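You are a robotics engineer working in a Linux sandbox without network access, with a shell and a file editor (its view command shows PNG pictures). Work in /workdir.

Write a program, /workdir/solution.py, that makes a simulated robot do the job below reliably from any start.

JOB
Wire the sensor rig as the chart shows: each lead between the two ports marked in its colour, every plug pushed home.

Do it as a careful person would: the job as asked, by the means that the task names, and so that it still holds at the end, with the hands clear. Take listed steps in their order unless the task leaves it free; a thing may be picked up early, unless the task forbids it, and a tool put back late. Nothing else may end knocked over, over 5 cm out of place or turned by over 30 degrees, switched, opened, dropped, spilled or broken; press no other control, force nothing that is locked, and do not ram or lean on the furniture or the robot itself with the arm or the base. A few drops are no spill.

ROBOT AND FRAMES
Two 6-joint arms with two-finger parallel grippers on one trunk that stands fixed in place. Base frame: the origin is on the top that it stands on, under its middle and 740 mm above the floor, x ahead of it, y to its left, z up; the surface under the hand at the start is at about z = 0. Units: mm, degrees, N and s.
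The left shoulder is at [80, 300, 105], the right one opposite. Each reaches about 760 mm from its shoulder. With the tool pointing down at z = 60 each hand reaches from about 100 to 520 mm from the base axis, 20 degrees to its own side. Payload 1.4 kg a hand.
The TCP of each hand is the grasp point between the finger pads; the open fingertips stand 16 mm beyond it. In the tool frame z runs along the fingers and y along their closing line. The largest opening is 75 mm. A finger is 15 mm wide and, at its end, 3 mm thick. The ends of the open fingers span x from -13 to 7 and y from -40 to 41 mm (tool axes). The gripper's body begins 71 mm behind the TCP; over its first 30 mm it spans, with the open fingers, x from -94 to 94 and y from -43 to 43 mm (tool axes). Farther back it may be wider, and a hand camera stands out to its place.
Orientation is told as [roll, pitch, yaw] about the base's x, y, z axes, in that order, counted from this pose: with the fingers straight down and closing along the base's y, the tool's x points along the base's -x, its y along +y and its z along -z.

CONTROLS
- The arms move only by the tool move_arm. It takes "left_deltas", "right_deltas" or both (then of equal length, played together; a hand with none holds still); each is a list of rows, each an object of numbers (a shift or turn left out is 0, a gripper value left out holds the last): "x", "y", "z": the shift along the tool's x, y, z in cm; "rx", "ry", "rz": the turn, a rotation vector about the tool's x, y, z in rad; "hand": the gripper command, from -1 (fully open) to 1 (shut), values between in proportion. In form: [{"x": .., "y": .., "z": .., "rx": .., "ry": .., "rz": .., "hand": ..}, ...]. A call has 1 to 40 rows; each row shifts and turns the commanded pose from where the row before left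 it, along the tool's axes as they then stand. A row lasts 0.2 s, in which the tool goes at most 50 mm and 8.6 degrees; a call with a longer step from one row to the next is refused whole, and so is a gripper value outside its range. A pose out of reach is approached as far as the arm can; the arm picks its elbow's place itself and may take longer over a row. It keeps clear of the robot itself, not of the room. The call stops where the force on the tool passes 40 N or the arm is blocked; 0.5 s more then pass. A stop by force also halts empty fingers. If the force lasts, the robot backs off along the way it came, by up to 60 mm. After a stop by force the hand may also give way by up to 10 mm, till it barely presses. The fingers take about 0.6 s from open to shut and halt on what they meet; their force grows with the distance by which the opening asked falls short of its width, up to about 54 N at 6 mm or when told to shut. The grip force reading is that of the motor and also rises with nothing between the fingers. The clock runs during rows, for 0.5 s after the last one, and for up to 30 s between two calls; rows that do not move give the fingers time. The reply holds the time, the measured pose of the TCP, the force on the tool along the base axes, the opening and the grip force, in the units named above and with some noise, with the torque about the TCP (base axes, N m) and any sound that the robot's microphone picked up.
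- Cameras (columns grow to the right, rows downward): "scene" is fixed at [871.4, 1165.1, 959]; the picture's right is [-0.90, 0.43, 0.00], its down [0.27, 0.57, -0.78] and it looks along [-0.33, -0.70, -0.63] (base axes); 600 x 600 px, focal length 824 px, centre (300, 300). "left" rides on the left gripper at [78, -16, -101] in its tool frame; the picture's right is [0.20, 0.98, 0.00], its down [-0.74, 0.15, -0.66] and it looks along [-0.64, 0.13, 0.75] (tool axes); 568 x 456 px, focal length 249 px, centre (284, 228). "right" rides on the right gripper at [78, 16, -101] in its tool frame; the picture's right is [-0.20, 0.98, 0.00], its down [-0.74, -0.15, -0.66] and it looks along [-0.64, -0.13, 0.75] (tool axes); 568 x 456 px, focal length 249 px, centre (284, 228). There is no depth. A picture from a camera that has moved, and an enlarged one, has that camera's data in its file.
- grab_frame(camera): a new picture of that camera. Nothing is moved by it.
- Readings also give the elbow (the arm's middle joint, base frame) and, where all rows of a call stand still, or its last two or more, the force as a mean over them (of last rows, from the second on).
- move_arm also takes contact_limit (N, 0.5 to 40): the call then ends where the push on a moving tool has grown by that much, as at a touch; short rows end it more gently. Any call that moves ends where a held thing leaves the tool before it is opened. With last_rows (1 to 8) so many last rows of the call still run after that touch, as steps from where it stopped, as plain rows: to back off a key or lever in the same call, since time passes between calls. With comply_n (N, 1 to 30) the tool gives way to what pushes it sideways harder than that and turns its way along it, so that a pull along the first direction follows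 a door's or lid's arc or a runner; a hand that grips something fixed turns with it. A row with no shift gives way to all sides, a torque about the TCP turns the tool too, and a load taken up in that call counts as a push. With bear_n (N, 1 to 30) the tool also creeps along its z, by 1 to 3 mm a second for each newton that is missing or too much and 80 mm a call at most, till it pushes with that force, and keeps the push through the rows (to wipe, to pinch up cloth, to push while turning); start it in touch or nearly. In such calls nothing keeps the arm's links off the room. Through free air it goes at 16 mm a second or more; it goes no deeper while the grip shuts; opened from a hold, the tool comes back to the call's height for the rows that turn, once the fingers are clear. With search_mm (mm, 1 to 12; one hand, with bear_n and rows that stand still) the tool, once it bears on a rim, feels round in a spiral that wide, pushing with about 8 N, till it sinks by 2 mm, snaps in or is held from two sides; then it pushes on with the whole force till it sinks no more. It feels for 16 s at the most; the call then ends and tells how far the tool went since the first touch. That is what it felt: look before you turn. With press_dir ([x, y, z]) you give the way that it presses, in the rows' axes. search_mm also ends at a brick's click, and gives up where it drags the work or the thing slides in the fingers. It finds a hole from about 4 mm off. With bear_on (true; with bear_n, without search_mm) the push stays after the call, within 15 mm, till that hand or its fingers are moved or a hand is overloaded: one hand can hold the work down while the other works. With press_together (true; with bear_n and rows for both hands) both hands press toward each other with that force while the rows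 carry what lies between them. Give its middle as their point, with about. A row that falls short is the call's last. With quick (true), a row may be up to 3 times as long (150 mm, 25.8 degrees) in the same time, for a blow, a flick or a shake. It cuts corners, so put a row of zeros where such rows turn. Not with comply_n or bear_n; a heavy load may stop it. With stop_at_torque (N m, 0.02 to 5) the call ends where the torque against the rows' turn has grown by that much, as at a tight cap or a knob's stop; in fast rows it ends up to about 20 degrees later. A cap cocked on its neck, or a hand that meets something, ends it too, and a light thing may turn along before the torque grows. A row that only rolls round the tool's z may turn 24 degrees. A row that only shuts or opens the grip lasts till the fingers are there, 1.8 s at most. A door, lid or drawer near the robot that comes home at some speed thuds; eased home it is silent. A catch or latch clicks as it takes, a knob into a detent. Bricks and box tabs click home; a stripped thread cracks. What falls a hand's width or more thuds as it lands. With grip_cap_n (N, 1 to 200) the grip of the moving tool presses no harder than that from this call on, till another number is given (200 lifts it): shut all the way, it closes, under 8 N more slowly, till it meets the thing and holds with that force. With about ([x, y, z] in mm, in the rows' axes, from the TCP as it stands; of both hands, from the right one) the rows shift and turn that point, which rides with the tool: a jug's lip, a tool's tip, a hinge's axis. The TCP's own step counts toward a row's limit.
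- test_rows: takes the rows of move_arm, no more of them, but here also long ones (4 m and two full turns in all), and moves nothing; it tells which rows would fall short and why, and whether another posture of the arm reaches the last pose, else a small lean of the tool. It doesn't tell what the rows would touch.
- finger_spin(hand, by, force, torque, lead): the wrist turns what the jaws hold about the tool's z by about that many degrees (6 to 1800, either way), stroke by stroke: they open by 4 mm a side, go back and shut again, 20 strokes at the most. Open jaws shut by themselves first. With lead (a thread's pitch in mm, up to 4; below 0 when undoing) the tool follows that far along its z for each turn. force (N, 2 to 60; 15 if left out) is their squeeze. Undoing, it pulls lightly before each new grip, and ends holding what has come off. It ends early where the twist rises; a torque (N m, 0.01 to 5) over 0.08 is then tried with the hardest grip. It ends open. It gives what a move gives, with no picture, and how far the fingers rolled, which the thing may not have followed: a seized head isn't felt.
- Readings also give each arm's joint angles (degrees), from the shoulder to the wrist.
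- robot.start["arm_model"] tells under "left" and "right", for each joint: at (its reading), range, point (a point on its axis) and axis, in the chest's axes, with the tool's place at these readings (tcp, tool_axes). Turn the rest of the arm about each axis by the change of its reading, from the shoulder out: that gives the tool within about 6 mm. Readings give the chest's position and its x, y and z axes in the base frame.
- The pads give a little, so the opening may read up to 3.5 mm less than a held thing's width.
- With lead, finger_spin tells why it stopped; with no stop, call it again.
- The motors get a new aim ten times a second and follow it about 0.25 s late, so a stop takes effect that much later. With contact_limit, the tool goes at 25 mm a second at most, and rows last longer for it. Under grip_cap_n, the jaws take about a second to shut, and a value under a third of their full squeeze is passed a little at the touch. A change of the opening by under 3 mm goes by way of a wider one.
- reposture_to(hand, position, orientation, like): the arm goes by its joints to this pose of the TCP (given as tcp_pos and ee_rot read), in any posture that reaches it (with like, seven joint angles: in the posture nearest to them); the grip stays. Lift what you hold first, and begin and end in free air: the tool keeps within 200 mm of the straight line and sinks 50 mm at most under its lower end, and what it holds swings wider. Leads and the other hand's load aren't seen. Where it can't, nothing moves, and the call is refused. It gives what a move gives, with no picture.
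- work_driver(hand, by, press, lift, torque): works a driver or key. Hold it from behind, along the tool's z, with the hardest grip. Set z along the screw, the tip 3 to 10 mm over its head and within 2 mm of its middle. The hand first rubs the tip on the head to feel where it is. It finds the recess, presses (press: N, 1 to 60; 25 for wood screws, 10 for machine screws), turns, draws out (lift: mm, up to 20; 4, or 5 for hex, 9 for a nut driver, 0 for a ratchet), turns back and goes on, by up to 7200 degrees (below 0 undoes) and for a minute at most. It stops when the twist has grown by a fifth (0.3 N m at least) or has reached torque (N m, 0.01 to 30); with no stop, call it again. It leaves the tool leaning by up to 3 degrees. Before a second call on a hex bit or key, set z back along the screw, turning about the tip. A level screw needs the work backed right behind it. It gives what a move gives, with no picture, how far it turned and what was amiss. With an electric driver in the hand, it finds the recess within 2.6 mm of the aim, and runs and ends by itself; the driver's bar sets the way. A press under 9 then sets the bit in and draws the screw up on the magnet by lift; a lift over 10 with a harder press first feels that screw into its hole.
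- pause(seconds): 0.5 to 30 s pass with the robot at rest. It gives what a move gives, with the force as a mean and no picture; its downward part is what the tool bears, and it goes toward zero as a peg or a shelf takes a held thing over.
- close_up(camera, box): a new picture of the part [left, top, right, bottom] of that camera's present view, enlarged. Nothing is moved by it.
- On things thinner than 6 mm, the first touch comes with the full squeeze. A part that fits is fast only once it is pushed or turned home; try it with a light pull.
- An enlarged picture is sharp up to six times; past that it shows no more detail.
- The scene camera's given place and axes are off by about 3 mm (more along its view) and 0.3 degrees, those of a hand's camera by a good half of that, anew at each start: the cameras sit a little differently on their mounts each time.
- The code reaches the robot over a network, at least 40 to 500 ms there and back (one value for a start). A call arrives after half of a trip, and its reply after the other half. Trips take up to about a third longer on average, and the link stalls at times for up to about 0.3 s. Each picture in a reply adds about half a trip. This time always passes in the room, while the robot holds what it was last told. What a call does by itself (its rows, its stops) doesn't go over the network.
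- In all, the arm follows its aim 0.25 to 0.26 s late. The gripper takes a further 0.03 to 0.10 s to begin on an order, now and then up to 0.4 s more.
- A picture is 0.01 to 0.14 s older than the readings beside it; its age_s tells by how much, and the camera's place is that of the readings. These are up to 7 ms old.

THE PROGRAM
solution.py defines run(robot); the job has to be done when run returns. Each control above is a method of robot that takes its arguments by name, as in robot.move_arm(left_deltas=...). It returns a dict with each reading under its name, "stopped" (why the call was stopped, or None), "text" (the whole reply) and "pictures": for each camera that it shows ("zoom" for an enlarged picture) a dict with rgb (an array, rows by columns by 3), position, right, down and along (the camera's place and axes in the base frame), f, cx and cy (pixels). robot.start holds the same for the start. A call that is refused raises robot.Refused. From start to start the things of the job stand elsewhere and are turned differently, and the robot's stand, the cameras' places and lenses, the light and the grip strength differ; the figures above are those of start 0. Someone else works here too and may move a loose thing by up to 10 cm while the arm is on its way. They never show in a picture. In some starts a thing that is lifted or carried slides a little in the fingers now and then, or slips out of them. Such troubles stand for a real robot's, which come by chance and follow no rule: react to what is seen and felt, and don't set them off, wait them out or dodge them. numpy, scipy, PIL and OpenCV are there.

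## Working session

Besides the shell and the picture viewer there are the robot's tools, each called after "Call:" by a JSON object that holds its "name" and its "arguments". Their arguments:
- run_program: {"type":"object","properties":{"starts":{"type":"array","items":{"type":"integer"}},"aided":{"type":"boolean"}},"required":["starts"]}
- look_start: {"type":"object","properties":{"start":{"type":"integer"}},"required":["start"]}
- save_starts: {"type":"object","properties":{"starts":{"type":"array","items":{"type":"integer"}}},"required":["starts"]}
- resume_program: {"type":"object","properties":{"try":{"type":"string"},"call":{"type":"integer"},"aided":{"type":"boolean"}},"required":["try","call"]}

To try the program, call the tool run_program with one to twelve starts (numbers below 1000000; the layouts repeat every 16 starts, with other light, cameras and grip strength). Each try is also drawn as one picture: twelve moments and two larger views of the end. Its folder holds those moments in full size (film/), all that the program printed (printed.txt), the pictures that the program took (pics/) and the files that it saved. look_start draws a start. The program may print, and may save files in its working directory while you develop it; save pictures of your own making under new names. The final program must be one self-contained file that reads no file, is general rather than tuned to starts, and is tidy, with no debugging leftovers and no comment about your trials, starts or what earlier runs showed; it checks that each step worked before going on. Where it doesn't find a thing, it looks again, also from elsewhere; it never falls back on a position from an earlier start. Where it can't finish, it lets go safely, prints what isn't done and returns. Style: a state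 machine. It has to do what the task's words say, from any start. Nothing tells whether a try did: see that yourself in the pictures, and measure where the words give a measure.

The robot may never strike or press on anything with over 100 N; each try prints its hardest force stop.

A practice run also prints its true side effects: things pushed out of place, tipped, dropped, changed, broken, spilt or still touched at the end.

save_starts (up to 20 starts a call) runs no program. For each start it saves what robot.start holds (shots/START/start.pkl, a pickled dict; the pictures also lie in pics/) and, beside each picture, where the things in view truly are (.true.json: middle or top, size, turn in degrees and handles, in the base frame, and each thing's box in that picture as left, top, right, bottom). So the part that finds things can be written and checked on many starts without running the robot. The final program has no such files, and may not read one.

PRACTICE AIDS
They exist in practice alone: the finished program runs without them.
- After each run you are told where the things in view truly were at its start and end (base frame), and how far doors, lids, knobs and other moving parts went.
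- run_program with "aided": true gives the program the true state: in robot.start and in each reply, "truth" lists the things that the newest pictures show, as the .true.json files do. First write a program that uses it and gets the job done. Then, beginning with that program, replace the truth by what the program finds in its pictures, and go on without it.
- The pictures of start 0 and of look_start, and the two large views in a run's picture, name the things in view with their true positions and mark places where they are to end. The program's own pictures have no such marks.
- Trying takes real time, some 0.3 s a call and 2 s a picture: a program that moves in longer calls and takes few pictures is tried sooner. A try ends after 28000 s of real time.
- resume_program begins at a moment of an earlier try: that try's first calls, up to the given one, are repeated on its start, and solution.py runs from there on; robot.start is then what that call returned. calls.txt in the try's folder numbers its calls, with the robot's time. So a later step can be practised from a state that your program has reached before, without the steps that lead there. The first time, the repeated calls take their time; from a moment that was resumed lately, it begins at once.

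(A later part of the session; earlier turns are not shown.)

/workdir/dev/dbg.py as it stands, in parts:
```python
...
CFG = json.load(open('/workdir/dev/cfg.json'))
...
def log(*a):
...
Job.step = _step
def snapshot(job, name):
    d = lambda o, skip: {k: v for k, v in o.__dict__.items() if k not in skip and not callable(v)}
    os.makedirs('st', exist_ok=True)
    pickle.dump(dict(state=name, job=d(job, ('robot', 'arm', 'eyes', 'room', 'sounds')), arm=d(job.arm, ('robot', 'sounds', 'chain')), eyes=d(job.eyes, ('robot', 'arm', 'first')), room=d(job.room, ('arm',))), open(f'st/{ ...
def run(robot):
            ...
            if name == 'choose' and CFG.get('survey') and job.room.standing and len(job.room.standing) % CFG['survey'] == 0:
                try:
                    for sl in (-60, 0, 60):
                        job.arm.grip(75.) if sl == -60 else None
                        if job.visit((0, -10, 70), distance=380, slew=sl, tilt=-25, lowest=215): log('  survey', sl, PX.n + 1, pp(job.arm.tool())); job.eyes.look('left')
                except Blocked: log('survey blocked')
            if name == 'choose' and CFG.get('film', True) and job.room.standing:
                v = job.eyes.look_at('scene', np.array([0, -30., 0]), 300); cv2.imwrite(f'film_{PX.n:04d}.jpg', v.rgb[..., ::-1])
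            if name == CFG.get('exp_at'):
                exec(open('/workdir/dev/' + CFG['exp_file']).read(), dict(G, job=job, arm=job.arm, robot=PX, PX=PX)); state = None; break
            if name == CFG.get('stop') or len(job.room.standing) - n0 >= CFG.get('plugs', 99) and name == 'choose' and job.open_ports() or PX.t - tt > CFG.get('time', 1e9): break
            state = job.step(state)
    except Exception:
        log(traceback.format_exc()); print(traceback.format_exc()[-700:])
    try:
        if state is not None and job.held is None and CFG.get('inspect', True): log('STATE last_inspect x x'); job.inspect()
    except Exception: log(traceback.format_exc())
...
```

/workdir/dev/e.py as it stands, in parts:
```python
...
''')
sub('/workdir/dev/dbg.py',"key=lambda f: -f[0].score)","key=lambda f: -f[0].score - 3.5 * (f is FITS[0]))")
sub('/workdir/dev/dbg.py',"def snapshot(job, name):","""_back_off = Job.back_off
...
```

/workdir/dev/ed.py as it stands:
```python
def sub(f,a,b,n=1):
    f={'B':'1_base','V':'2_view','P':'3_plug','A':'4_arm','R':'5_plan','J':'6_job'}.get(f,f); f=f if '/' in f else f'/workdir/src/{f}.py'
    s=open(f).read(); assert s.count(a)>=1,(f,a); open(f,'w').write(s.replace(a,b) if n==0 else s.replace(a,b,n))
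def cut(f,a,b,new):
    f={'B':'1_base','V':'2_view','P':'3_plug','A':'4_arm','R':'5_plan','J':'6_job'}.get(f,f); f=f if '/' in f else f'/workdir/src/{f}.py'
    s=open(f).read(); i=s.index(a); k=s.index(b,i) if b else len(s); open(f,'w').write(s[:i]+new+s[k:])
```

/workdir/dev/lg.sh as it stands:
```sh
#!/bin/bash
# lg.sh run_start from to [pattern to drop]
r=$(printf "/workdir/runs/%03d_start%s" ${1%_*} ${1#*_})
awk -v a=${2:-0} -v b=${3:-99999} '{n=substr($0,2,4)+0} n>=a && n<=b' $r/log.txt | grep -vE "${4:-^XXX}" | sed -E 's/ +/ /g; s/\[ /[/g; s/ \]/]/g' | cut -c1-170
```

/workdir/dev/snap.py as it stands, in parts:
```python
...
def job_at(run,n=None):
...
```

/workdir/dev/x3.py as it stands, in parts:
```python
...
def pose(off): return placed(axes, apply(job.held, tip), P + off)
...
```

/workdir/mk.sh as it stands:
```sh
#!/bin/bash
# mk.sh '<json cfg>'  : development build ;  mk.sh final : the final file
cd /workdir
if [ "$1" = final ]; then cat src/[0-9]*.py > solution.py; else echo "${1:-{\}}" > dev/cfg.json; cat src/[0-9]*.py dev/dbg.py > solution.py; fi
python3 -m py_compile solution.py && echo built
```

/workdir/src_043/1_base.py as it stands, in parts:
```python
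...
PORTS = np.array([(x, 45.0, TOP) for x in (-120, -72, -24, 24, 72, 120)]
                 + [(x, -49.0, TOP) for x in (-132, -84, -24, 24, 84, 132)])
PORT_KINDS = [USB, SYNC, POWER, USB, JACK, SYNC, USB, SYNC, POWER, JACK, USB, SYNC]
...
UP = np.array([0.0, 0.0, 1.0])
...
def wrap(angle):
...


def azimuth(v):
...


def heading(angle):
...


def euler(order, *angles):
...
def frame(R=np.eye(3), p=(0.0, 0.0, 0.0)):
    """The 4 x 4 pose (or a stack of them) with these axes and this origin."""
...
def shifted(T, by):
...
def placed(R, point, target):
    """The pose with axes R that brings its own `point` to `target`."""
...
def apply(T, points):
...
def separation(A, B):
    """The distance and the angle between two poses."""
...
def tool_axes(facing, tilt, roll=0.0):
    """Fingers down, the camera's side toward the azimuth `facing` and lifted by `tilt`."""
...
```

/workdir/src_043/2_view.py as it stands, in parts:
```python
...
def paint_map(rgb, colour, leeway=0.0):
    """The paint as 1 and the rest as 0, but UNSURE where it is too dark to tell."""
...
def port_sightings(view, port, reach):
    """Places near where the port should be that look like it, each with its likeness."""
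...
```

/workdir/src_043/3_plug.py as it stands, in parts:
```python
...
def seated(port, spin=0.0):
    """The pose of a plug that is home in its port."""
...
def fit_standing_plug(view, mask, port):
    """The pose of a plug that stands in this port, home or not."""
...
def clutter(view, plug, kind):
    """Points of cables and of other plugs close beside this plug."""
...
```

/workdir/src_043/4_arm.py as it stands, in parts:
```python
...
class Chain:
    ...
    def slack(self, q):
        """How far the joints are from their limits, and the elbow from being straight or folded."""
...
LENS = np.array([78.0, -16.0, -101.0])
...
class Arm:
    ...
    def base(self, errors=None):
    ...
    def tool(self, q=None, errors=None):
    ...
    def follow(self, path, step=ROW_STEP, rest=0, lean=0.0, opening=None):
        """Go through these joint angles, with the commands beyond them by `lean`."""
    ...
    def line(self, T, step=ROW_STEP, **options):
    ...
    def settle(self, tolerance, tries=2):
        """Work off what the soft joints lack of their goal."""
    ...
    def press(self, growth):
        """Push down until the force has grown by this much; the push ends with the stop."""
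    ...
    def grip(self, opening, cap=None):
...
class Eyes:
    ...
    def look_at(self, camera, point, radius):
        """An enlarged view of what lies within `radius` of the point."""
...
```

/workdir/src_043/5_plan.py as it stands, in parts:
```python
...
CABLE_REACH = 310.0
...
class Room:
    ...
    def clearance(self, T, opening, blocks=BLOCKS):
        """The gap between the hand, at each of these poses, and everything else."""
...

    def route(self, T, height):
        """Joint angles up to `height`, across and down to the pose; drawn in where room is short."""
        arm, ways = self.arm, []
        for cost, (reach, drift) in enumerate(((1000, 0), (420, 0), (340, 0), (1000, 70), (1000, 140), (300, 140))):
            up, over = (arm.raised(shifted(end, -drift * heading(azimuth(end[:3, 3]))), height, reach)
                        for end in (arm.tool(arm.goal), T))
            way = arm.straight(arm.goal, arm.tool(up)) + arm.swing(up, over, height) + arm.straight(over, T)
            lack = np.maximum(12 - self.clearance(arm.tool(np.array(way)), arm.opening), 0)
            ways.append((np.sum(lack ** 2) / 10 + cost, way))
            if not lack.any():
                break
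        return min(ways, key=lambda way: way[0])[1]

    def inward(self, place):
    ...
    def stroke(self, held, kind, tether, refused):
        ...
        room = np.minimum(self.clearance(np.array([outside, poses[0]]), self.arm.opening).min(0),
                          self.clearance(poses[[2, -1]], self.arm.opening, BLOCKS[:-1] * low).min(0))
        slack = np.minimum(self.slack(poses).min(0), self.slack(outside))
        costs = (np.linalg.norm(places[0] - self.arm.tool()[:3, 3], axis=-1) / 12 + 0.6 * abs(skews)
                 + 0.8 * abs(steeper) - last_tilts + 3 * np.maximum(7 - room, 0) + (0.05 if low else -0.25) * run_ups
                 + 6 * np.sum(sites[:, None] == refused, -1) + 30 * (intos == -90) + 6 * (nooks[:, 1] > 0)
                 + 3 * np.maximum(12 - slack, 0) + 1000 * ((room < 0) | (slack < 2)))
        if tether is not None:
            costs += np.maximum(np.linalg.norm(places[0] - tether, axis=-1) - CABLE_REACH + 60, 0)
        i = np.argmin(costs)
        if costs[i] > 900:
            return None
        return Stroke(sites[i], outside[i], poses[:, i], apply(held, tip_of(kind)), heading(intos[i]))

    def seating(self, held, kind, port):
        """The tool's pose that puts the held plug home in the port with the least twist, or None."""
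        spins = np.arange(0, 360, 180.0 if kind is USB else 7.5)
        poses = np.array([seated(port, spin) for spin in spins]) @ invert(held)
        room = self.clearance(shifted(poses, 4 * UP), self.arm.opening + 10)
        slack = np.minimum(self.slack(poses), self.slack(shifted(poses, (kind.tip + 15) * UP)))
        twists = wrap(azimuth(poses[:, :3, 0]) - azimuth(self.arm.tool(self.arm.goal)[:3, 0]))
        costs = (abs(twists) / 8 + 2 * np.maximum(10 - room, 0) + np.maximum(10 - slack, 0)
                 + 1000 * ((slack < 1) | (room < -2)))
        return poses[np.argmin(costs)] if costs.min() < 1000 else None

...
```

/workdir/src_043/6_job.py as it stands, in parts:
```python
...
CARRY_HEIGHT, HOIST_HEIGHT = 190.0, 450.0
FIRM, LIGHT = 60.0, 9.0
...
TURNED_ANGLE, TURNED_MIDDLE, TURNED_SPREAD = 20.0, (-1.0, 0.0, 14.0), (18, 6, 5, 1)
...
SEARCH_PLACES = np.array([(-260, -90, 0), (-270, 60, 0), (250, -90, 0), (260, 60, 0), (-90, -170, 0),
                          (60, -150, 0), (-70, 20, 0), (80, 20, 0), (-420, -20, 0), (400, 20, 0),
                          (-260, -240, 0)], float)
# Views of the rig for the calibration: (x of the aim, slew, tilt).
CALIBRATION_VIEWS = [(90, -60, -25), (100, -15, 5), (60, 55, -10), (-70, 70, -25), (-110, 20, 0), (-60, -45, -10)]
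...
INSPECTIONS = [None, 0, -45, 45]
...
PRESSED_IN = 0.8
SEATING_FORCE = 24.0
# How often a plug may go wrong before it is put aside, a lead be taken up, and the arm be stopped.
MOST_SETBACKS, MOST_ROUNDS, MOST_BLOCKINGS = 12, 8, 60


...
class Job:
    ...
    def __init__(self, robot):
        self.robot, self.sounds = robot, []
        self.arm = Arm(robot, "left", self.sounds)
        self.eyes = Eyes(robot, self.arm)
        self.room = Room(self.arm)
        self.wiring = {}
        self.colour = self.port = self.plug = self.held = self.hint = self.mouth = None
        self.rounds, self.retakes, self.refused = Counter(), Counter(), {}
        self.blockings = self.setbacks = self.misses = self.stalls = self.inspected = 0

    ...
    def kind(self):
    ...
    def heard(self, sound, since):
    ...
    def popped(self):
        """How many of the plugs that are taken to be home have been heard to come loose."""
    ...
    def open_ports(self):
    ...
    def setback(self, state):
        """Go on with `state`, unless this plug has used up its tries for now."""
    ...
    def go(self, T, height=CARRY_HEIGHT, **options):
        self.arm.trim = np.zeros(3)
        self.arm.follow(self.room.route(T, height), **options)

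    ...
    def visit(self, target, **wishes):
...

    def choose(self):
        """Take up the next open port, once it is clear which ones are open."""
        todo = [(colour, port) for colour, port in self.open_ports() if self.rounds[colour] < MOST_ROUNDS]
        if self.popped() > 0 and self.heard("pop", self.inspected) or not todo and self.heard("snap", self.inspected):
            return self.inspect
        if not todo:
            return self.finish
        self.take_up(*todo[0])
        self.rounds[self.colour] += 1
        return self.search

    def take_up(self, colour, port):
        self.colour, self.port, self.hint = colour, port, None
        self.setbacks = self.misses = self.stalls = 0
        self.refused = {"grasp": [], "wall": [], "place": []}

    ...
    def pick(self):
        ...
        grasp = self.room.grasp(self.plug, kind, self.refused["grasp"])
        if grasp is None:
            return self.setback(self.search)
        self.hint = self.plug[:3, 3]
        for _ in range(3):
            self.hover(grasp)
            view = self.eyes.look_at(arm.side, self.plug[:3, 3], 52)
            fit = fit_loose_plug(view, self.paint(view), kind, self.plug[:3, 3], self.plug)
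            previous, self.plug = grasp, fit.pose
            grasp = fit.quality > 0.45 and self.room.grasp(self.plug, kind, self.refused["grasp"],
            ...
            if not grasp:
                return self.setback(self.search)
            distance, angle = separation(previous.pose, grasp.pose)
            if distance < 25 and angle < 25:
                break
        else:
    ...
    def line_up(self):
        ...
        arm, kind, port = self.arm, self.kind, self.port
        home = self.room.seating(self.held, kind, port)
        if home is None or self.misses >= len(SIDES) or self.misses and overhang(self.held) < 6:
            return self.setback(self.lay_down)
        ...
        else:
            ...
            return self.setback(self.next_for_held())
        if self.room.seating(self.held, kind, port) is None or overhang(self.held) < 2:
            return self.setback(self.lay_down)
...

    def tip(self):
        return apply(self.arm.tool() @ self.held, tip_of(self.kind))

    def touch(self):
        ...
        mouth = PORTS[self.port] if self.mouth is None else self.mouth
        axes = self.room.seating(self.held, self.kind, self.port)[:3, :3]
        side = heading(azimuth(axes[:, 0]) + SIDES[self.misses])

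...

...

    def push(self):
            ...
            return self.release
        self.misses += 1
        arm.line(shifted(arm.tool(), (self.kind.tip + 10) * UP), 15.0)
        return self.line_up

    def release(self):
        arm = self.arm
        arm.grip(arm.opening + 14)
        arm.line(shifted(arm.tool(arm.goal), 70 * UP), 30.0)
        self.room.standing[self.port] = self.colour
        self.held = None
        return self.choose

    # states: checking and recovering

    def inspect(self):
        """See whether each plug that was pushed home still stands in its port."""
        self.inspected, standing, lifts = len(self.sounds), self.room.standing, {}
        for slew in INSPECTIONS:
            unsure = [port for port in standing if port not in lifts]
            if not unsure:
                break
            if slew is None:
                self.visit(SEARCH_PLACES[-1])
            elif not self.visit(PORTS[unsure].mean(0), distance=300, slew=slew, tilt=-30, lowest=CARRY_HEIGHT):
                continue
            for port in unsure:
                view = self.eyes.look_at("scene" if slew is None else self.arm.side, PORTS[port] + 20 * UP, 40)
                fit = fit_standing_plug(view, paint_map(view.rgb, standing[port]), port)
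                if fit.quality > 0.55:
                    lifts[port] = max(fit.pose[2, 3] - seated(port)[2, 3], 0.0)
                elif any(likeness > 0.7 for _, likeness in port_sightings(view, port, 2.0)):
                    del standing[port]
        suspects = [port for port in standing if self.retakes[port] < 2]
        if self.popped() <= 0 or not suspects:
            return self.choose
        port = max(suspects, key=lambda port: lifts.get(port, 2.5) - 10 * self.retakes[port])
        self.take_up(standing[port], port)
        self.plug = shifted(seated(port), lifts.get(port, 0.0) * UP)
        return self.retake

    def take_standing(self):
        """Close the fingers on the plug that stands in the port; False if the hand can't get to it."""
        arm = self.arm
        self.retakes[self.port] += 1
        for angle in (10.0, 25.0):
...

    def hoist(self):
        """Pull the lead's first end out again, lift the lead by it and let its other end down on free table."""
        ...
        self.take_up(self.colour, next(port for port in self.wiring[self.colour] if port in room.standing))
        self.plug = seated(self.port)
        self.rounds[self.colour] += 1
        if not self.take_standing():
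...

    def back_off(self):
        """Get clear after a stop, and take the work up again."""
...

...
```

View /workdir/v/a.png

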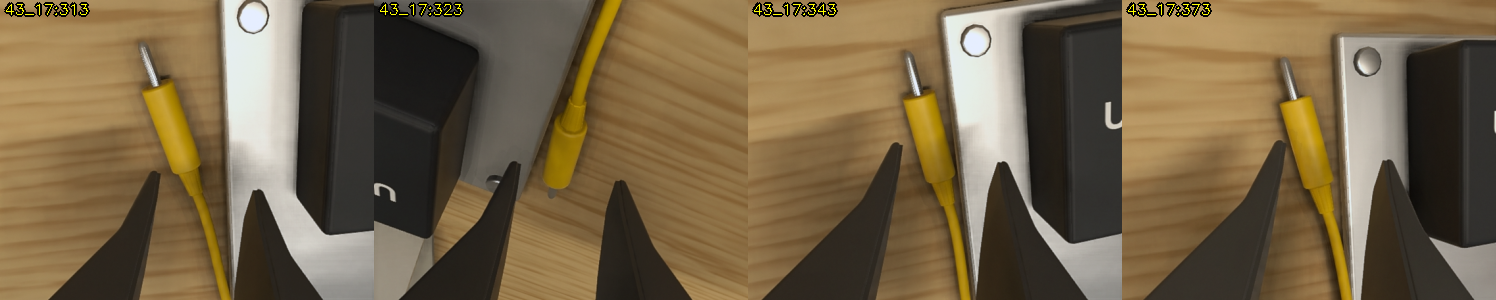

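```bash
cd /workdir/dev && cat > e8.py <<'E'
from ed import *
# ---- closing pass
sub('J', '''# How often a plug may go wrong before it is put aside, a lead be taken up, and the arm be stopped.
MOST_SETBACKS, MOST_ROUNDS, MOST_BLOCKINGS = 12, 8, 60
''', '''# How often a plug may go wrong before it is put aside, a lead be taken up, a standing plug be
# taken hold of again, and the arm be stopped.
MOST_SETBACKS, MOST_ROUNDS, MOST_RETAKES, MOST_BLOCKINGS = 12, 8, 6, 60
''')
sub('J', '''        self.rounds, self.retakes, self.refused = Counter(), Counter(), {}
''', '''        self.rounds, self.retakes, self.refused, self.lifts = Counter(), Counter(), {}, {}
''')
cut('J', '    def choose(self):', '    def take_up(', '''    def choose(self):
        """Take up the next open port; check the standing plugs when one has come loose, and at the end."""
        todo = [(colour, port) for colour, port in self.open_ports() if self.rounds[colour] < MOST_ROUNDS]
        loose = self.popped() > 0
        if loose and self.heard("pop", self.inspected) or not todo and self.heard("snap", self.inspected):
            return self.inspect
        if self.lifts and (loose or not todo):
            return self.retake
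        if not todo:
            return self.finish
        self.take_up(*todo[0])
        self.rounds[self.colour] += 1
        return self.search

''')
sub('J', '''{"grasp": [], "wall": [], "place": []}''', '''{"spot": [], "grasp": [], "wall": [], "place": [], "facing": []}''')
cut('J', '    def release(self):', '    def hoist(self):', '''    def release(self):
        self.room.standing[self.port], self.held = self.colour, None
        self.withdraw()
        return self.choose

    def withdraw(self):
        """Open the fingers and draw them up from a port."""
        arm = self.arm
        arm.grip(max(arm.opening, self.kind.width) + 14)
        arm.line(shifted(arm.tool(arm.goal), 70 * UP), 30.0)

    # states: checking and recovering

    def inspect(self):
        """See whether each plug that was pushed home still stands in its port, and how far it is lifted."""
        self.inspected, self.lifts, standing, lifts = len(self.sounds), {}, self.room.standing, {}
        for slew in INSPECTIONS:
            unsure = [port for port in standing if port not in lifts]
            if not unsure:
                break
            if slew is None:
                self.visit(SEARCH_PLACES[-1])
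            elif not self.visit(PORTS[unsure].mean(0), distance=300, slew=slew, tilt=-30, lowest=CARRY_HEIGHT):
                continue
            for port in unsure:
                view = self.eyes.look_at("scene" if slew is None else self.arm.side, PORTS[port] + 20 * UP, 40)
                fit = fit_standing_plug(view, paint_map(view.rgb, standing[port]), port)
                if fit.quality > 0.55:
                    lifts[port] = max(fit.pose[2, 3] - seated(port)[2, 3], 0.0)
                elif any(likeness > 0.7 for _, likeness in port_sightings(view, port, 2.0)):
                    del standing[port]
        self.lifts = {port: lifts.get(port, 2.5) for port in standing if self.retakes[port] < MOST_RETAKES}
        return self.choose

    def take_standing(self, lift=0.0):
        """Close the fingers on the plug that stands in the port; False if the hand can't get to it."""
        arm = self.arm
        for angle in (10.0, 25.0):
            held = frame(euler("Y", angle - 90), TURNED_MIDDLE)
            home = self.room.seating(held, self.kind, self.port)
            if home is not None:
                self.go(shifted(home, (lift + 45) * UP), opening=self.kind.width + 20)
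                arm.line(shifted(home, lift * UP), 10.0, rest=1)
                arm.settle(1.0)
                arm.grip(0.0, FIRM)
                self.held = held
                del self.room.standing[self.port]
                return True
        return False

    def retake(self):
        """Press the most lifted plug home again: a tug at its lead draws it up without a sound."""
        port = max(self.lifts, key=self.lifts.get)
        lift = self.lifts.pop(port)
        if port not in self.room.standing:
            return self.choose
        self.take_up(self.room.standing[port], port)
        self.retakes[port] += 1
        if not self.take_standing(lift):
            return self.choose
        if self.arm.opening > self.kind.thickness - 3.5:
            self.arm.press(RESEATING_FORCE)
            return self.release
        self.held = None
        self.withdraw()
        return self.choose

''')
sub('J', '''SEATING_FORCE = 24.0
''', '''SEATING_FORCE, RESEATING_FORCE = 24.0, 20.0
''')
sub('J', '''        self.plug = seated(self.port)
        self.rounds[self.colour] += 1''', '''        self.rounds[self.colour] += 1''')
# ---- spin after misses
sub('R', '''    def seating(self, held, kind, port):''', '''    def seating(self, held, kind, port, refused=()):''')
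sub('R', '''        twists = wrap(azimuth(poses[:, :3, 0]) - azimuth(self.arm.tool(self.arm.goal)[:3, 0]))
        costs = (abs(twists) / 8 + 2 * np.maximum(10 - room, 0) + np.maximum(10 - slack, 0)
                 + 1000 * ((slack < 1) | (room < -2)))
''', '''        facings = azimuth(poses[:, :3, 0])
        twists = wrap(facings - azimuth(self.arm.tool(self.arm.goal)[:3, 0]))
        costs = (abs(twists) / 8 + 2 * np.maximum(10 - room, 0) + np.maximum(10 - slack, 0)
                 + 3 * np.sum(abs(wrap(facings[:, None] - refused)) < 35, -1) + 1000 * ((slack < 1) | (room < -2)))
''')
sub('J', '''    def tip(self):''', '''    def home(self):
        """The tool's pose with the held plug home in its port, or None if it can't be reached."""
        return self.room.seating(self.held, self.kind, self.port, self.refused["facing"])

    def tip(self):''')
sub('J', '''        home = self.room.seating(self.held, kind, port)
        if home is None or self.misses''', '''        home = self.home()
        if home is None or self.misses''')
sub('J', '''        if self.room.seating(self.held, kind, port) is None or overhang''', '''        if self.home() is None or overhang''')
sub('J', '''self.room.seating(self.held, self.kind, self.port)[:3, :3]''', '''self.home()[:3, :3]''')
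sub('J', '''        self.misses += 1
''', '''        self.misses += 1
        self.refused["facing"].append(azimuth(arm.tool()[:3, 0]))
''')
# ---- taut leads
sub('R', '''            costs += np.maximum(np.linalg.norm(places[0] - tether, axis=-1) - CABLE_REACH + 60, 0)
''', '''            costs += np.maximum(np.linalg.norm(outside[:, :3, 3] - tether, axis=-1) - CABLE_REACH, 0)
''')
sub('R', '''    def route(self, T, height):
        """Joint angles up to `height`, across and down to the pose; drawn in where room is short."""
        arm, ways = self.arm, []
''', '''    def route(self, T, height, tether=None):
        """Joint angles up to `height`, across and down to the pose; drawn in where room or lead is short."""
        arm, ways, ends = self.arm, [], np.array([self.arm.tool(self.arm.goal), T])
        if tether is not None:
            spans = (ends[:, :3, 3] - tether) * [1, 1, 0]
            excess = np.maximum(np.linalg.norm(spans, axis=-1, keepdims=True) - CABLE_REACH + 40, 0)
            ends = shifted(ends, -excess * heading(azimuth(spans)))
''')
sub('R', '''                        for end in (arm.tool(arm.goal), T))''', '''                        for end in ends)''')
sub('J', '''        self.arm.follow(self.room.route(T, height), **options)''', '''        self.arm.follow(self.room.route(T, height, None if self.held is None else self.tether), **options)''')
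# ---- refuted spots, shaking off
cut('J', '''            previous, self.plug = grasp, fit.pose''', '''            distance, angle = separation(previous.pose''', '''            if fit.quality < 0.45:
                if any(np.linalg.norm(self.hint - spot) < 10 for spot in self.refused["spot"]):
                    break
                self.refused["spot"].append(self.hint)
                return self.setback(self.search if len(self.refused["spot"]) % 3 else self.shake_off)
            previous, self.plug = grasp, fit.pose
            grasp = self.room.grasp(self.plug, kind, self.refused["grasp"], clutter(view, self.plug, kind), grasp.pose)
            if grasp is None:
                return self.setback(self.search)
''')
sub('J', '''    def back_off(self):''', '''    def shake_off(self):
        """Turn the hand camera under the hand, so that a lead that has caught on it slides off."""
        self.go(placed(tool_axes(self.room.inward(SHAKING_PLACE), -110.0), LENS, SHAKING_PLACE), rest=5)
        self.hint = None
        return self.search

    def back_off(self):''')
sub('J', '''# Views of the rig for the calibration''', '''SHAKING_PLACE = np.array([-250.0, -20.0, 170.0])
# Views of the rig for the calibration''')
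E
python3 e8.py && cat > t_z.py <<'E'
from snap import *
import inspect
for run in ('43_14','43_15','43_20','43_27'):
    job=job_at(run,200)
    T=placed(tool_axes(job.room.inward(SHAKING_PLACE), -110.0), LENS, SHAKING_PLACE)
    print(run, T[:3,3], job.room.slack(T), job.room.clearance(T,30.))
    way=job.room.route(T,190.); P=job.arm.tool(np.array(way)); print(len(way), job.room.clearance(P,30.).min(), job.arm.chain.slack(np.array(way)).min())
E
cat snap.py; python3 t_z.py
```

```text
"""load a snapshot into a Job on a kinematic stand-in for the robot"""
from vw import *
import time
class Fake:
    class Refused(Exception): pass
    def __init__(s,start): s.start=start; s.job=None; s.n=0
    def move_arm(s,left_deltas=None,**k):
        A=s.job.arm; s.n+=1
        for r in left_deltas:
            assert np.linalg.norm([r.get(a,0) for a in 'xyz'])<=5 and np.linalg.norm([r.get(a,0) for a in ('rx','ry','rz')])<=0.1501
        T=A.aim
        return dict(stopped=None,left_tcp_pos=T[:3,3],left_ee_rot=Rotation.from_matrix(T[:3,:3]@TOOL_DOWN).as_euler('xyz',degrees=True),left_opening=A.opening,left_contact_force=[0,0,0],text='')
def pp(T): return f'{T[:3,3].round()} az {azimuth(T[:3,0]):.0f} el {np.degrees(np.arcsin(T[2,0])):.0f} roll {np.degrees(np.arcsin(T[2,1])):.0f}'
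def snaps(run): return sorted(int(os.path.basename(f)[:4]) for f in glob.glob(rd(run)+'/st/*.pkl'))
def job_at(run,n=None):
    n=snaps(run)[-1] if n is None else n
    F=Fake(pickle.load(open(rd(run)+'/start.pkl','rb'))); job=F.job=Job(F)
    S=pickle.load(open(f'{rd(run)}/st/{n:04d}.pkl','rb'))
    for k,o in dict(job=job,arm=job.arm,eyes=job.eyes,room=job.room).items(): o.__dict__.update(S[k])
    job.name=S['state']; return job
43_14 [-315.5     4.94  277.84] 21.797196605835055 141.7206194678474
26 72.27980210108045 2.0114961807980904Traceback (most recent call last):
  File "/workdir/dev/t_z.py", line 4, in <module>
    job=job_at(run,200)
  File "/workdir/dev/snap.py", line 18, in job_at
    S=pickle.load(open(f'{rd(run)}/st/{n:04d}.pkl','rb'))
                  ~~~~^^^^^^^^^^^^^^^^^^^^^^^^^^^^^^^^^^
FileNotFoundError: [Errno 2] No such file or directory: '/workdir/runs/043_start15/st/0200.pkl'
```

```bash
cd /workdir/dev && cat > t_z.py <<'E'
from snap import *
for run in ('43_14','43_15','43_20','43_27','43_21','43_22'):
    job=job_at(run)
    T=placed(tool_axes(job.room.inward(SHAKING_PLACE), -110.0), LENS, SHAKING_PLACE)
    print(run, T[:3,3], job.room.slack(T).round(), job.room.clearance(T,30.).round(), end=' | ')
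    job.arm.opening=26.
    out=[]
    for port in range(12):
        held=frame(euler("Y", 10. - 90), TURNED_MIDDLE); h=job.room.seating(held,PORT_KINDS[port],port)
        out.append(None if h is None else (int(azimuth(h[:3,0])), int(job.room.clearance(h,PORT_KINDS[port].width+20)), int(job.room.slack(h))))
    print(out)
E
python3 t_z.py
```

```text
43_14 [-315.5     4.94  277.84] 22.0 114.0 | [(0, 10, 22), (-7, 8, 26), (-7, 10, 28), (0, 10, 27), (-7, 8, 28), (-7, 9, 27), (0, 10, 30), (-7, 8, 33), (-7, 10, 29), (-7, 10, 24), (0, 10, 20), (-7, 8, 18)]
43_15 [-310.82   14.83  277.84] 6.0 121.0 | [(0, 10, 22), (-7, 8, 24), (-7, 10, 24), (0, 10, 22), (-7, 8, 22), (-7, 9, 20), (0, 10, 29), (-7, 8, 27), (-7, 10, 23), (-7, 10, 21), (0, 10, 19), (-7, 8, 16)]
43_20 [-315.11    5.94  277.84] 23.0 114.0 | [(0, 10, 19), (-7, 8, 23), (-7, 10, 25), (0, 10, 24), (-7, 8, 25), (-7, 9, 24), (0, 10, 27), (-7, 8, 30), (-7, 10, 31), (-7, 10, 26), (0, 10, 22), (-7, 8, 20)]
43_27 [-310.8    14.85  277.84] 7.0 121.0 | [(0, 10, 21), (-7, 8, 23), (-7, 10, 23), (0, 10, 21), (-7, 8, 21), (-7, 9, 19), (0, 10, 28), (-7, 8, 28), (-7, 10, 23), (-7, 10, 21), (0, 10, 21), (-7, 8, 20)]
43_21 [-310.93   14.63  277.84] 7.0 120.0 | [(0, 10, 20), (-7, 8, 22), (-7, 10, 22), (0, 10, 20), (-7, 8, 20), (-7, 9, 18), (0, 10, 27), (-7, 8, 28), (-7, 10, 24), (-7, 10, 22), (0, 10, 21), (-7, 8, 20)]
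43_22 [-310.86   14.75  277.84] 7.0 121.0 | [(0, 10, 21), (-7, 8, 23), (-7, 10, 23), (0, 10, 21), (-7, 8, 21), (-7, 9, 19), (0, 10, 28), (-7, 8, 28), (-7, 10, 23), (-7, 10, 21), (0, 10, 21), (-7, 8, 21)]
```

```bash
cd /workdir/dev && python3 - <<'E'
from ed import *
sub('J','for angle in (10.0, 25.0):','for angle in (5.0, 20.0):')
sub('/workdir/dev/dbg.py', '''            if name == CFG.get('exp_at'):''', '''            if name in ('retake', 'finish'):
                v = job.eyes.look_at('scene', np.array([0, 0., 40]), 220); log('  heights', heights())
            if name == CFG.get('exp_at'):''')
sub('/workdir/dev/dbg.py', '''def snapshot(job, name):''', '''def heights():
    if not PX.truth: return ''
    things = PX.truth['things'] if isinstance(PX.truth, dict) else PX.truth; out = {}
    for t in things:
        if t['name'].endswith(' plug') and 'centre' in t:
            c = apply(JOB.arm.base(), t['centre']); p = int(np.argmin(np.linalg.norm((PORTS - c)[:, :2], axis=1)))
            if np.linalg.norm((PORTS[p] - c)[:2]) < 25: out[p] = f"{p}:{t['centre'][2]:.0f}/{t['tilt']}"
    return ' '.join(out[p] for p in sorted(out))
def snapshot(job, name):''')
E
cd .. && ./mk.sh '{"only": ["red", "blue"]}'
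```

```text
built
```

Call:
{"name": "run_program", "arguments": {"starts": [2,13], "aided": true}}

```text
start 2: the program ran to its end; ended at 446 s after 251 calls; force stops 0; side effects: none; picture: runs/046_start2/film.png
truly, at the start (base frame, mm): blue lead middle [447.0, 497.0, 3.0]; blue plug middle [351.0, 429.0, 5.0], turned -45.0 degrees; blue plug middle [379.0, 401.0, 5.0], turned -45.0 degrees; yellow lead middle [610.0, 438.0, 3.0]; yellow plug middle [525.0, 354.0, 6.0], turned -36.0 degrees; yellow plug middle [557.0, 330.0, 6.0], turned -36.0 degrees; red lead middle [684.0, 408.0, 3.0]; red plug middle [610.0, 316.0, 6.0], turned -29.0 degrees; red plug middle [644.0, 296.0, 6.0], turned -29.0 degrees; green lead middle [11.0, 127.0, 3.0]; green plug middle [119.0, 195.0, 7.0], turned -67.0 degrees; green plug middle [135.0, 158.0, 7.0], turned -67.0 degrees; purple lead middle [111.0, -49.0, 3.0]; purple plug middle [197.0, 32.0, 5.0], turned -56.0 degrees; purple plug middle [219.0, -1.0, 5.0], turned -56.0 degrees; orange lead middle [190.0, -115.0, 3.0]
truly, at the end (base frame, mm): blue lead middle [451.0, 222.0, 93.0]; blue plug middle [388.0, 145.0, 56.0], turned -45.0 degrees; blue plug middle [431.0, 320.0, 56.0], turned -45.0 degrees; yellow lead middle [606.0, 441.0, 3.0]; yellow plug middle [525.0, 354.0, 6.0], turned -36.0 degrees; yellow plug middle [557.0, 331.0, 6.0], turned -34.0 degrees; red lead middle [407.0, 255.0, 74.0]; red plug middle [355.0, 245.0, 56.0], turned -179.0 degrees; red plug middle [422.0, 177.0, 56.0], turned 144.0 degrees; green lead middle [11.0, 127.0, 3.0]; green plug middle [119.0, 195.0, 7.0], turned -67.0 degrees; green plug middle [135.0, 158.0, 7.0], turned -67.0 degrees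; purple lead middle [111.0, -49.0, 3.0]; purple plug middle [197.0, 32.0, 5.0], turned -56.0 degrees; purple plug middle [219.0, -1.0, 5.0], turned -56.0 degrees; orange lead middle [190.0, -115.0, 3.0]
plugs 4 popped 0 rounds 4 sim 446s real 859s cpu 37s

start 13: the program ran to its end; ended at 669 s after 404 calls; force stops 1, the hardest at 40 N; side effects: none; picture: runs/046_start13/film.png
truly, at the start (base frame, mm): blue lead middle [501.0, 535.0, 3.0]; blue plug middle [408.0, 464.0, 5.0], turned -43.0 degrees; blue plug middle [437.0, 436.0, 5.0], turned -43.0 degrees; yellow lead middle [641.0, 487.0, 3.0]; yellow plug middle [556.0, 402.0, 6.0], turned -36.0 degrees; yellow plug middle [588.0, 379.0, 6.0], turned -35.0 degrees; red lead middle [674.0, 298.0, 3.0]; red plug middle [638.0, 186.0, 6.0], turned -8.0 degrees; red plug middle [677.0, 180.0, 6.0], turned -8.0 degrees; green lead middle [14.0, 56.0, 3.0]; green plug middle [99.0, 151.0, 7.0], turned -51.0 degrees; green plug middle [124.0, 120.0, 7.0], turned -50.0 degrees; purple lead middle [114.0, -65.0, 3.0]; purple plug middle [197.0, 19.0, 5.0], turned -54.0 degrees; purple plug middle [220.0, -14.0, 5.0], turned -54.0 degrees; orange lead middle [166.0, -130.0, 3.0]
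truly, at the end (base frame, mm): blue lead middle [399.0, 218.0, 89.0]; blue plug middle [387.0, 145.0, 56.0], turned 135.0 degrees; blue plug middle [431.0, 320.0, 56.0], turned -45.0 degrees; yellow lead middle [642.0, 492.0, 3.0]; yellow plug middle [553.0, 405.0, 6.0], turned -36.0 degrees; yellow plug middle [598.0, 382.0, 6.0], turned -35.0 degrees; red lead middle [446.0, 228.0, 72.0]; red plug middle [355.0, 245.0, 55.0], turned -105.0 degrees; red plug middle [420.0, 179.0, 56.0], turned -161.0 degrees; green lead middle [14.0, 56.0, 3.0]; green plug middle [99.0, 151.0, 7.0], turned -51.0 degrees; green plug middle [124.0, 120.0, 7.0], turned -50.0 degrees; purple lead middle [114.0, -65.0, 3.0]; purple plug middle [197.0, 19.0, 5.0], turned -54.0 degrees; purple plug middle [220.0, -14.0, 5.0], turned -54.0 degrees; orange lead middle [159.0, -117.0, 3.0]
plugs 4 popped 0 rounds 4 sim 668s real 1446s cpu 64s
```

```bash
cd /workdir/dev; ./lg.sh 46_2 205 260 'drift|stands|  port |spots' | cut -c1-130; python3 pp.py 046 | cut -c1-300; ./sm.sh 46_13 20 400 -t | cut -c1-600; grep -h "40 N\|passed" ../runs/046_start13/log.txt
```

```text
[205 371.2] move [-2.5 -130.4 199.7] az -49 el -30 roll 0 err [0.2 0.4 0.3] 0.2deg o 31.00 
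[208 376.0] move [-38.4 -130.9 194.1] az -101 el -25 roll -0 err [0. -0.8 -0.8] 0.5deg o 31.00 
[210 380.6] move [76.8 -95.5 199.7] az -26 el -30 roll 0 err [-0.4 1. 0.1] 0.3deg o 31.00 
[211 380.6] STATE choose blue 3
[212 380.6] STATE retake blue 3
[213 380.6] heights 2:56/1 3:56/1 6:56/2 8:55/2
[214 385.1] move [-22.1 -50.2 116.5] az -30 el -5 roll 0 err [-0.1 -0.3 0.7] 0.4deg o 31.50 
[215 387.3] move [-22.1 -50.2 71.5] az -30 el -5 roll 0 err [0.6 -0.7 1.2] 0.4deg o 31.50 
[216 388.4] move [-22.1 -50.2 71.5] az -30 el -5 roll 0 err [0.4 -0.2 0.6] 0.4deg o 31.50 
[217 389.7] grip 0.00 60.00 -> 10.30
[218 392.4] STOPPED row 9: the force on the tool changed by as much as was asked
[218 392.4] press (20.0,) None tip [1.3 0.2 -7.7]
[218 392.4] STATE release red 8
[219 393.7] grip 26.00 None -> 26.00
[220 395.1] move [-20.8 -50.6 141.3] az -30 el -6 roll -1 err [-1.7 1.2 -3.5] 1.5deg o 26.00 
[220 395.1] STATE choose red 8
[221 395.1] STATE retake red 8
[222 395.1] heights 2:56/1 3:56/1 6:56/2 8:56/1
[223 399.4] move [-22.1 43.8 114.] az -30 el -5 roll 0 err [-2.6 2.9 -4.4] 0.9deg o 32.00 
[224 401.6] move [-22.1 43.8 69.] az -30 el -5 roll 0 err [-2.3 1.4 -0.6] 0.6deg o 32.00 
[225 402.7] move [-22.1 43.8 69.] az -30 el -5 roll 0 err [-1. 1.4 -1.4] 0.7deg o 32.00 
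[226 403.8] move [-22.1 43.8 69.] az -30 el -5 roll 0 err [-1.1 -0. -1.2] 0.7deg o 32.00 
[227 405.1] grip 0.00 60.00 -> 10.20
[228 408.4] STOPPED row 12: the force on the tool changed by as much as was asked
[228 408.4] press (20.0,) None tip [0.4 2. -10.6]
[228 408.4] STATE release red 2
[229 409.7] grip 26.00 None -> 26.20
[230 411.2] move [-21.5 44.3 138.3] az -30 el -7 roll -2 err [0.6 0.6 -1.5] 0.1deg o 26.30 
[230 411.2] STATE choose red 2
[231 411.2] STATE retake red 2
[232 411.2] heights 2:56/3 3:56/4 6:56/2 8:56/1
[233 415.4] move [-129.8 -49.1 114.] az -0 el -5 roll 0 err [-2.2 1.7 -0.8] 0.3deg o 37.40 
[234 417.5] move [-129.8 -49.1 69.] az -0 el -5 roll 0 err [-1.5 1.9 2.8] 0.8deg o 37.40 
[235 418.6] move [-129.8 -49.1 69.] az -0 el -5 roll 0 err [-0.7 0.4 -0.9] 0.6deg o 37.40 
[236 419.7] move [-129.8 -49.1 69.] az -0 el -5 roll 0 err [-1. -0.3 -1.3] 0.5deg o 37.40 
[237 421.0] grip 0.00 60.00 -> 16.30
[238 424.1] STOPPED row 11: the force on the tool changed by as much as was asked
[238 424.1] press (20.0,) None tip [-1.3 0.2 -9.9]
[238 424.1] STATE release blue 6
[239 425.3] grip 31.00 None -> 31.00
[240 426.8] move [-129.8 -50.2 138.] az 0 el -7 roll -2 err [-0.3 -0.6 -4.1] 0.6deg o 31.00 
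[240 426.8] STATE choose blue 6
[241 426.8] STATE retake blue 6
[242 426.8] heights 2:56/3 3:56/3 6:56/4 8:56/1
[243 431.2] move [26.1 44.9 114.] az -0 el -5 roll 0 err [-0.4 -0.7 -3.] 0.5deg o 37.10 
[244 433.4] move [26.1 44.9 69.] az -0 el -5 roll 0 err [-0.1 -0.4 0.4] 0.2deg o 37.10 
[245 434.6] grip 0.00 60.00 -> 16.10
[246 437.8] STOPPED row 11: the force on the tool changed by as much as was asked
[246 437.8] press (20.0,) None tip [-0.2 0.8 -8.3]
[246 437.8] STATE release blue 3
[247 439.1] grip 31.00 None -> 31.00
[248 440.6] move [26. 44. 139.7] az -0 el -5 roll -3 err [0.7 -0.5 -4.6] 0.8deg o 31.00 
[248 440.6] STATE choose blue 3
[249 440.6] STATE finish blue 3
[250 440.6] heights 2:56/5 3:56/3 6:56/3 8:56/1
[251 446.2] move [-238.5 -244.1 135.] az -9 el -10 roll 0 err [-0.5 -0.1 -0.4] 0.3deg o 31.00 
[251 446.2] STATE report blue 3
start2 r2@18:100p2L1 r8:87p2L1 b6:64 b3:66 @198:21I1- r8:14R1 r2:16R1 b6:16R1 b3:14R1
start13 r2@20:162p2L1t4 r8:62 b6:54 b3@199:263s5p7L2t5X1B1 @348:22I1- r8:15R1 r2:14R1 b6:13R1 b3:15R1
{'prepare': (2, 17), 'find_rig': (2, 8), 'calibrate': (2, 50), 'study_chart': (2, 10), 'choose': (20, 0), 'search': (12, 14), 'pick': (17, 232), 'lay_down': (5, 44), 'turn': (15, 379), 'line_up': (9, 48), 'touch': (8, 60), 'push': (8, 49), 'release': (16, 43), 'inspect': (2, 43), 'retake': (8, 95), 

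@20 43s SEARCH red 2 L22:.95(-207,224,6;37) L23:.96(-183,192,6;37) @23PICK L25:.88(-205,230,5;37) H40:75>74c8,20[96.0/91] W(-153,-66;0,-18) H56:20>27c4,21[32.7/36] !alt v56 q 1.00 phi 58>60.4 c [0.6 1.3 25.4] tip [22.3 1.3 37.8] o 10.50 (0.6s) sc 40 T dz -1.1 dxy [7. -18.] t! W(-175,-74;0,-5) H73:27>36c4,22[36.3/42] !alt v73 q 1.00 phi 20>34.9 c [4.5 2.1 21.2] tip [18.8 2.1 41.7] o 10.30 (0.5s) sc 35 T dz 2.4 dxy [7. -19.] ti! W(-175,-74;0,-5) H88:36>44c2,23[45.0/40] !alt v88 q 1.00 phi 20>43.7 c [2.7 2.3 22.8] tip [20. 2.3 40.9] o 10.60 (0.8s) sc 35 T dz 1.1 dxy [7. -19.] til! @88LAY_DOWN ->(
@127 205s SEARCH red 8 L129:.96(-258,14,6;-150) @129PICK L131:.97(-260,15,6;-151) H136:84>86c8,12[88.3/90] W(-153,-66;0,-30) H153:20>14c-2,22[19.8/19] !alt v153 q 1.00 phi 58>60.5 c [-7.4 0.6 7.6] tip [14.4 0.6 19.9] o 10.30 (0.5s) sc 31 T dz 13.7 dxy [0. -19.] ! @153LINE_UP H155:14>13c-2,22[1.1/1] @155TOUCH *snap* seek[1.2 1.6 -9.2] 
@164 267s SEARCH blue 3 L166:.96(-217,-127,5;2) L167:.96(-216,-166,5;2) @167PICK L169:.91(-215,-126,5;2) H174:86>88c6,15[92.3/91] W(-153,-78;0,-26) H190:20>18c-7,24[24.9/25] !alt v190 q 1.00 phi 58>68.2 c [-12.1 1.6 31.5] tip [10.2 1.6 40.4] o 16.20 (0.5s) sc 37 T dz -12.2 dxy [-1. -1! @190LINE_UP H192:18>19c-7,24[1.6/1] @192TOUCH *snap* seek[0.3 1.5 -9.3] 
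@200 321s SEARCH blue 3 L202:.96(-196,-160,5;-71) @202PICK L204:.97(-197,-162,5;-71) H209:85>87c7,16[91.5/91] W(-149,72;0,-31) H228:20>33c-2,24[21.9/20] !alt v228 q 1.00 phi 58>69.1 c [-2.4 0.9 25.6] tip [20. 0.9 34.2] o 16.20 (0.5s) sc 45 T dz 20.4 dxy [-15. -1.]! W(-175,-74;0,-5) H243:q0.15 20>9c-7,15[13.9/47] !alt v243 q 0.00 phi 33>39.7 c [-8. 1.5 29.6] tip [7.3 1.5 48.1] o 15.70 (0.5s) sc 19 T dz -18.1 dxy [18. -17.]! @243LOST @243LAY_DOWN ->(-43,-256;-47) @247PICK L249:.13(-47,-219,6;-38) 
@249 395s SEARCH blue 3 L252:.92(-92,-194,5;-108) @252PICK L254:.40(-96,-179,4;-133) 
@254 404s SEARCH blue 3 L257:.75(-95,-173,9;-108 r74) @257PICK L259:.75(-94,-160,4;-128) @260BACK_OFF 
@263 422s SEARCH blue 3 L266:.85(-85,-150,5;-98) @266PICK L268:.95(-87,-149,4;-98) H273:95>95c5,13[90.2/90] W(-149,72;0,-39) H290:20>42c-6,22[29.9/27] !alt v290 q 1.00 phi 58>50.1 c [-7. 0.8 23.2] tip [11.4 0.8 38.6] o 15.70 (0.6s) sc 46 T dz 16.6 dxy [-12. -3.]! W(-175,-74;0,-5) H304:q0.61 20>-3c-10,3[2.9/7] !alt v304 q 0.50 phi 42>41.7 c [-7.1 2.3 15.9] tip [8.9 2.3 33.8] o 15.40 (0.8s) sc 22 T dz 2.2 dxy [13. -20.] ! @304LINE_UP H306:-3>-6c-9,3[4.1/10] @306LAY_DOWN ->(-179,-252;76) @310PICK L312:.00(-200,-239,5;-70) @312SHAKE_OFF 
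@313 515s SEARCH blue 3 L315:.79(-269,-142,10;143 r-70) @315PICK L317:.67(-269,-137,9;-177 r89) L319:.83(-272,-135,8;174 r85) H325:73>71c2,13[85.1/87] W(-153,-78;0,-15) H341:20>24c-10,17[31.7/31] !alt v341 q 1.00 phi 58>66.7 c [-17.4 3.1 14.5] tip [4.7 3.1 24.] o 8.40 (0.7s) sc 33 T dz 0.2 dxy [-3. -21.] t! @341LINE_UP H343:24>24c-10,16[0.9/1] @343TOUCH *snap* seek[-0.4 1.4 -9.2] 
 @349INSPECT S2:.66/-1.8 S8:.00/0. S6:.28/0.2 S3:.32/0.4 S8:.12/0.9 S6:.22/0.1 S3:.68/-0.6 S8:.22/-2.1 S6:.84/-2.4 S8:.20/0. 
 @364RETAKE !heights 2:56/3 3:56/1 6:58/9 8:55/2! press[0.8 1.1 -8.6] 
 @374RETAKE !heights 2:56/3 3:56/1 6:58/9 8:55/1! press[0.6 2. -10.8] 
 @384RETAKE !heights 2:56/3 3:56/1 6:58/9 8:55/1! press[-0.1 2. -11.6] 
 @392RETAKE !heights 2:56/3 3:56/1 6:56/3 8:55/1! press[0.4 2. -10.]
[ 260  418.7]   STOPPED row 7: the force on the tool passed its limit at 40 N (the readings are from after the stop)
```

```bash
cd /workdir && cp -r src src_047 && ./mk.sh '{}'
```

```text
built
```

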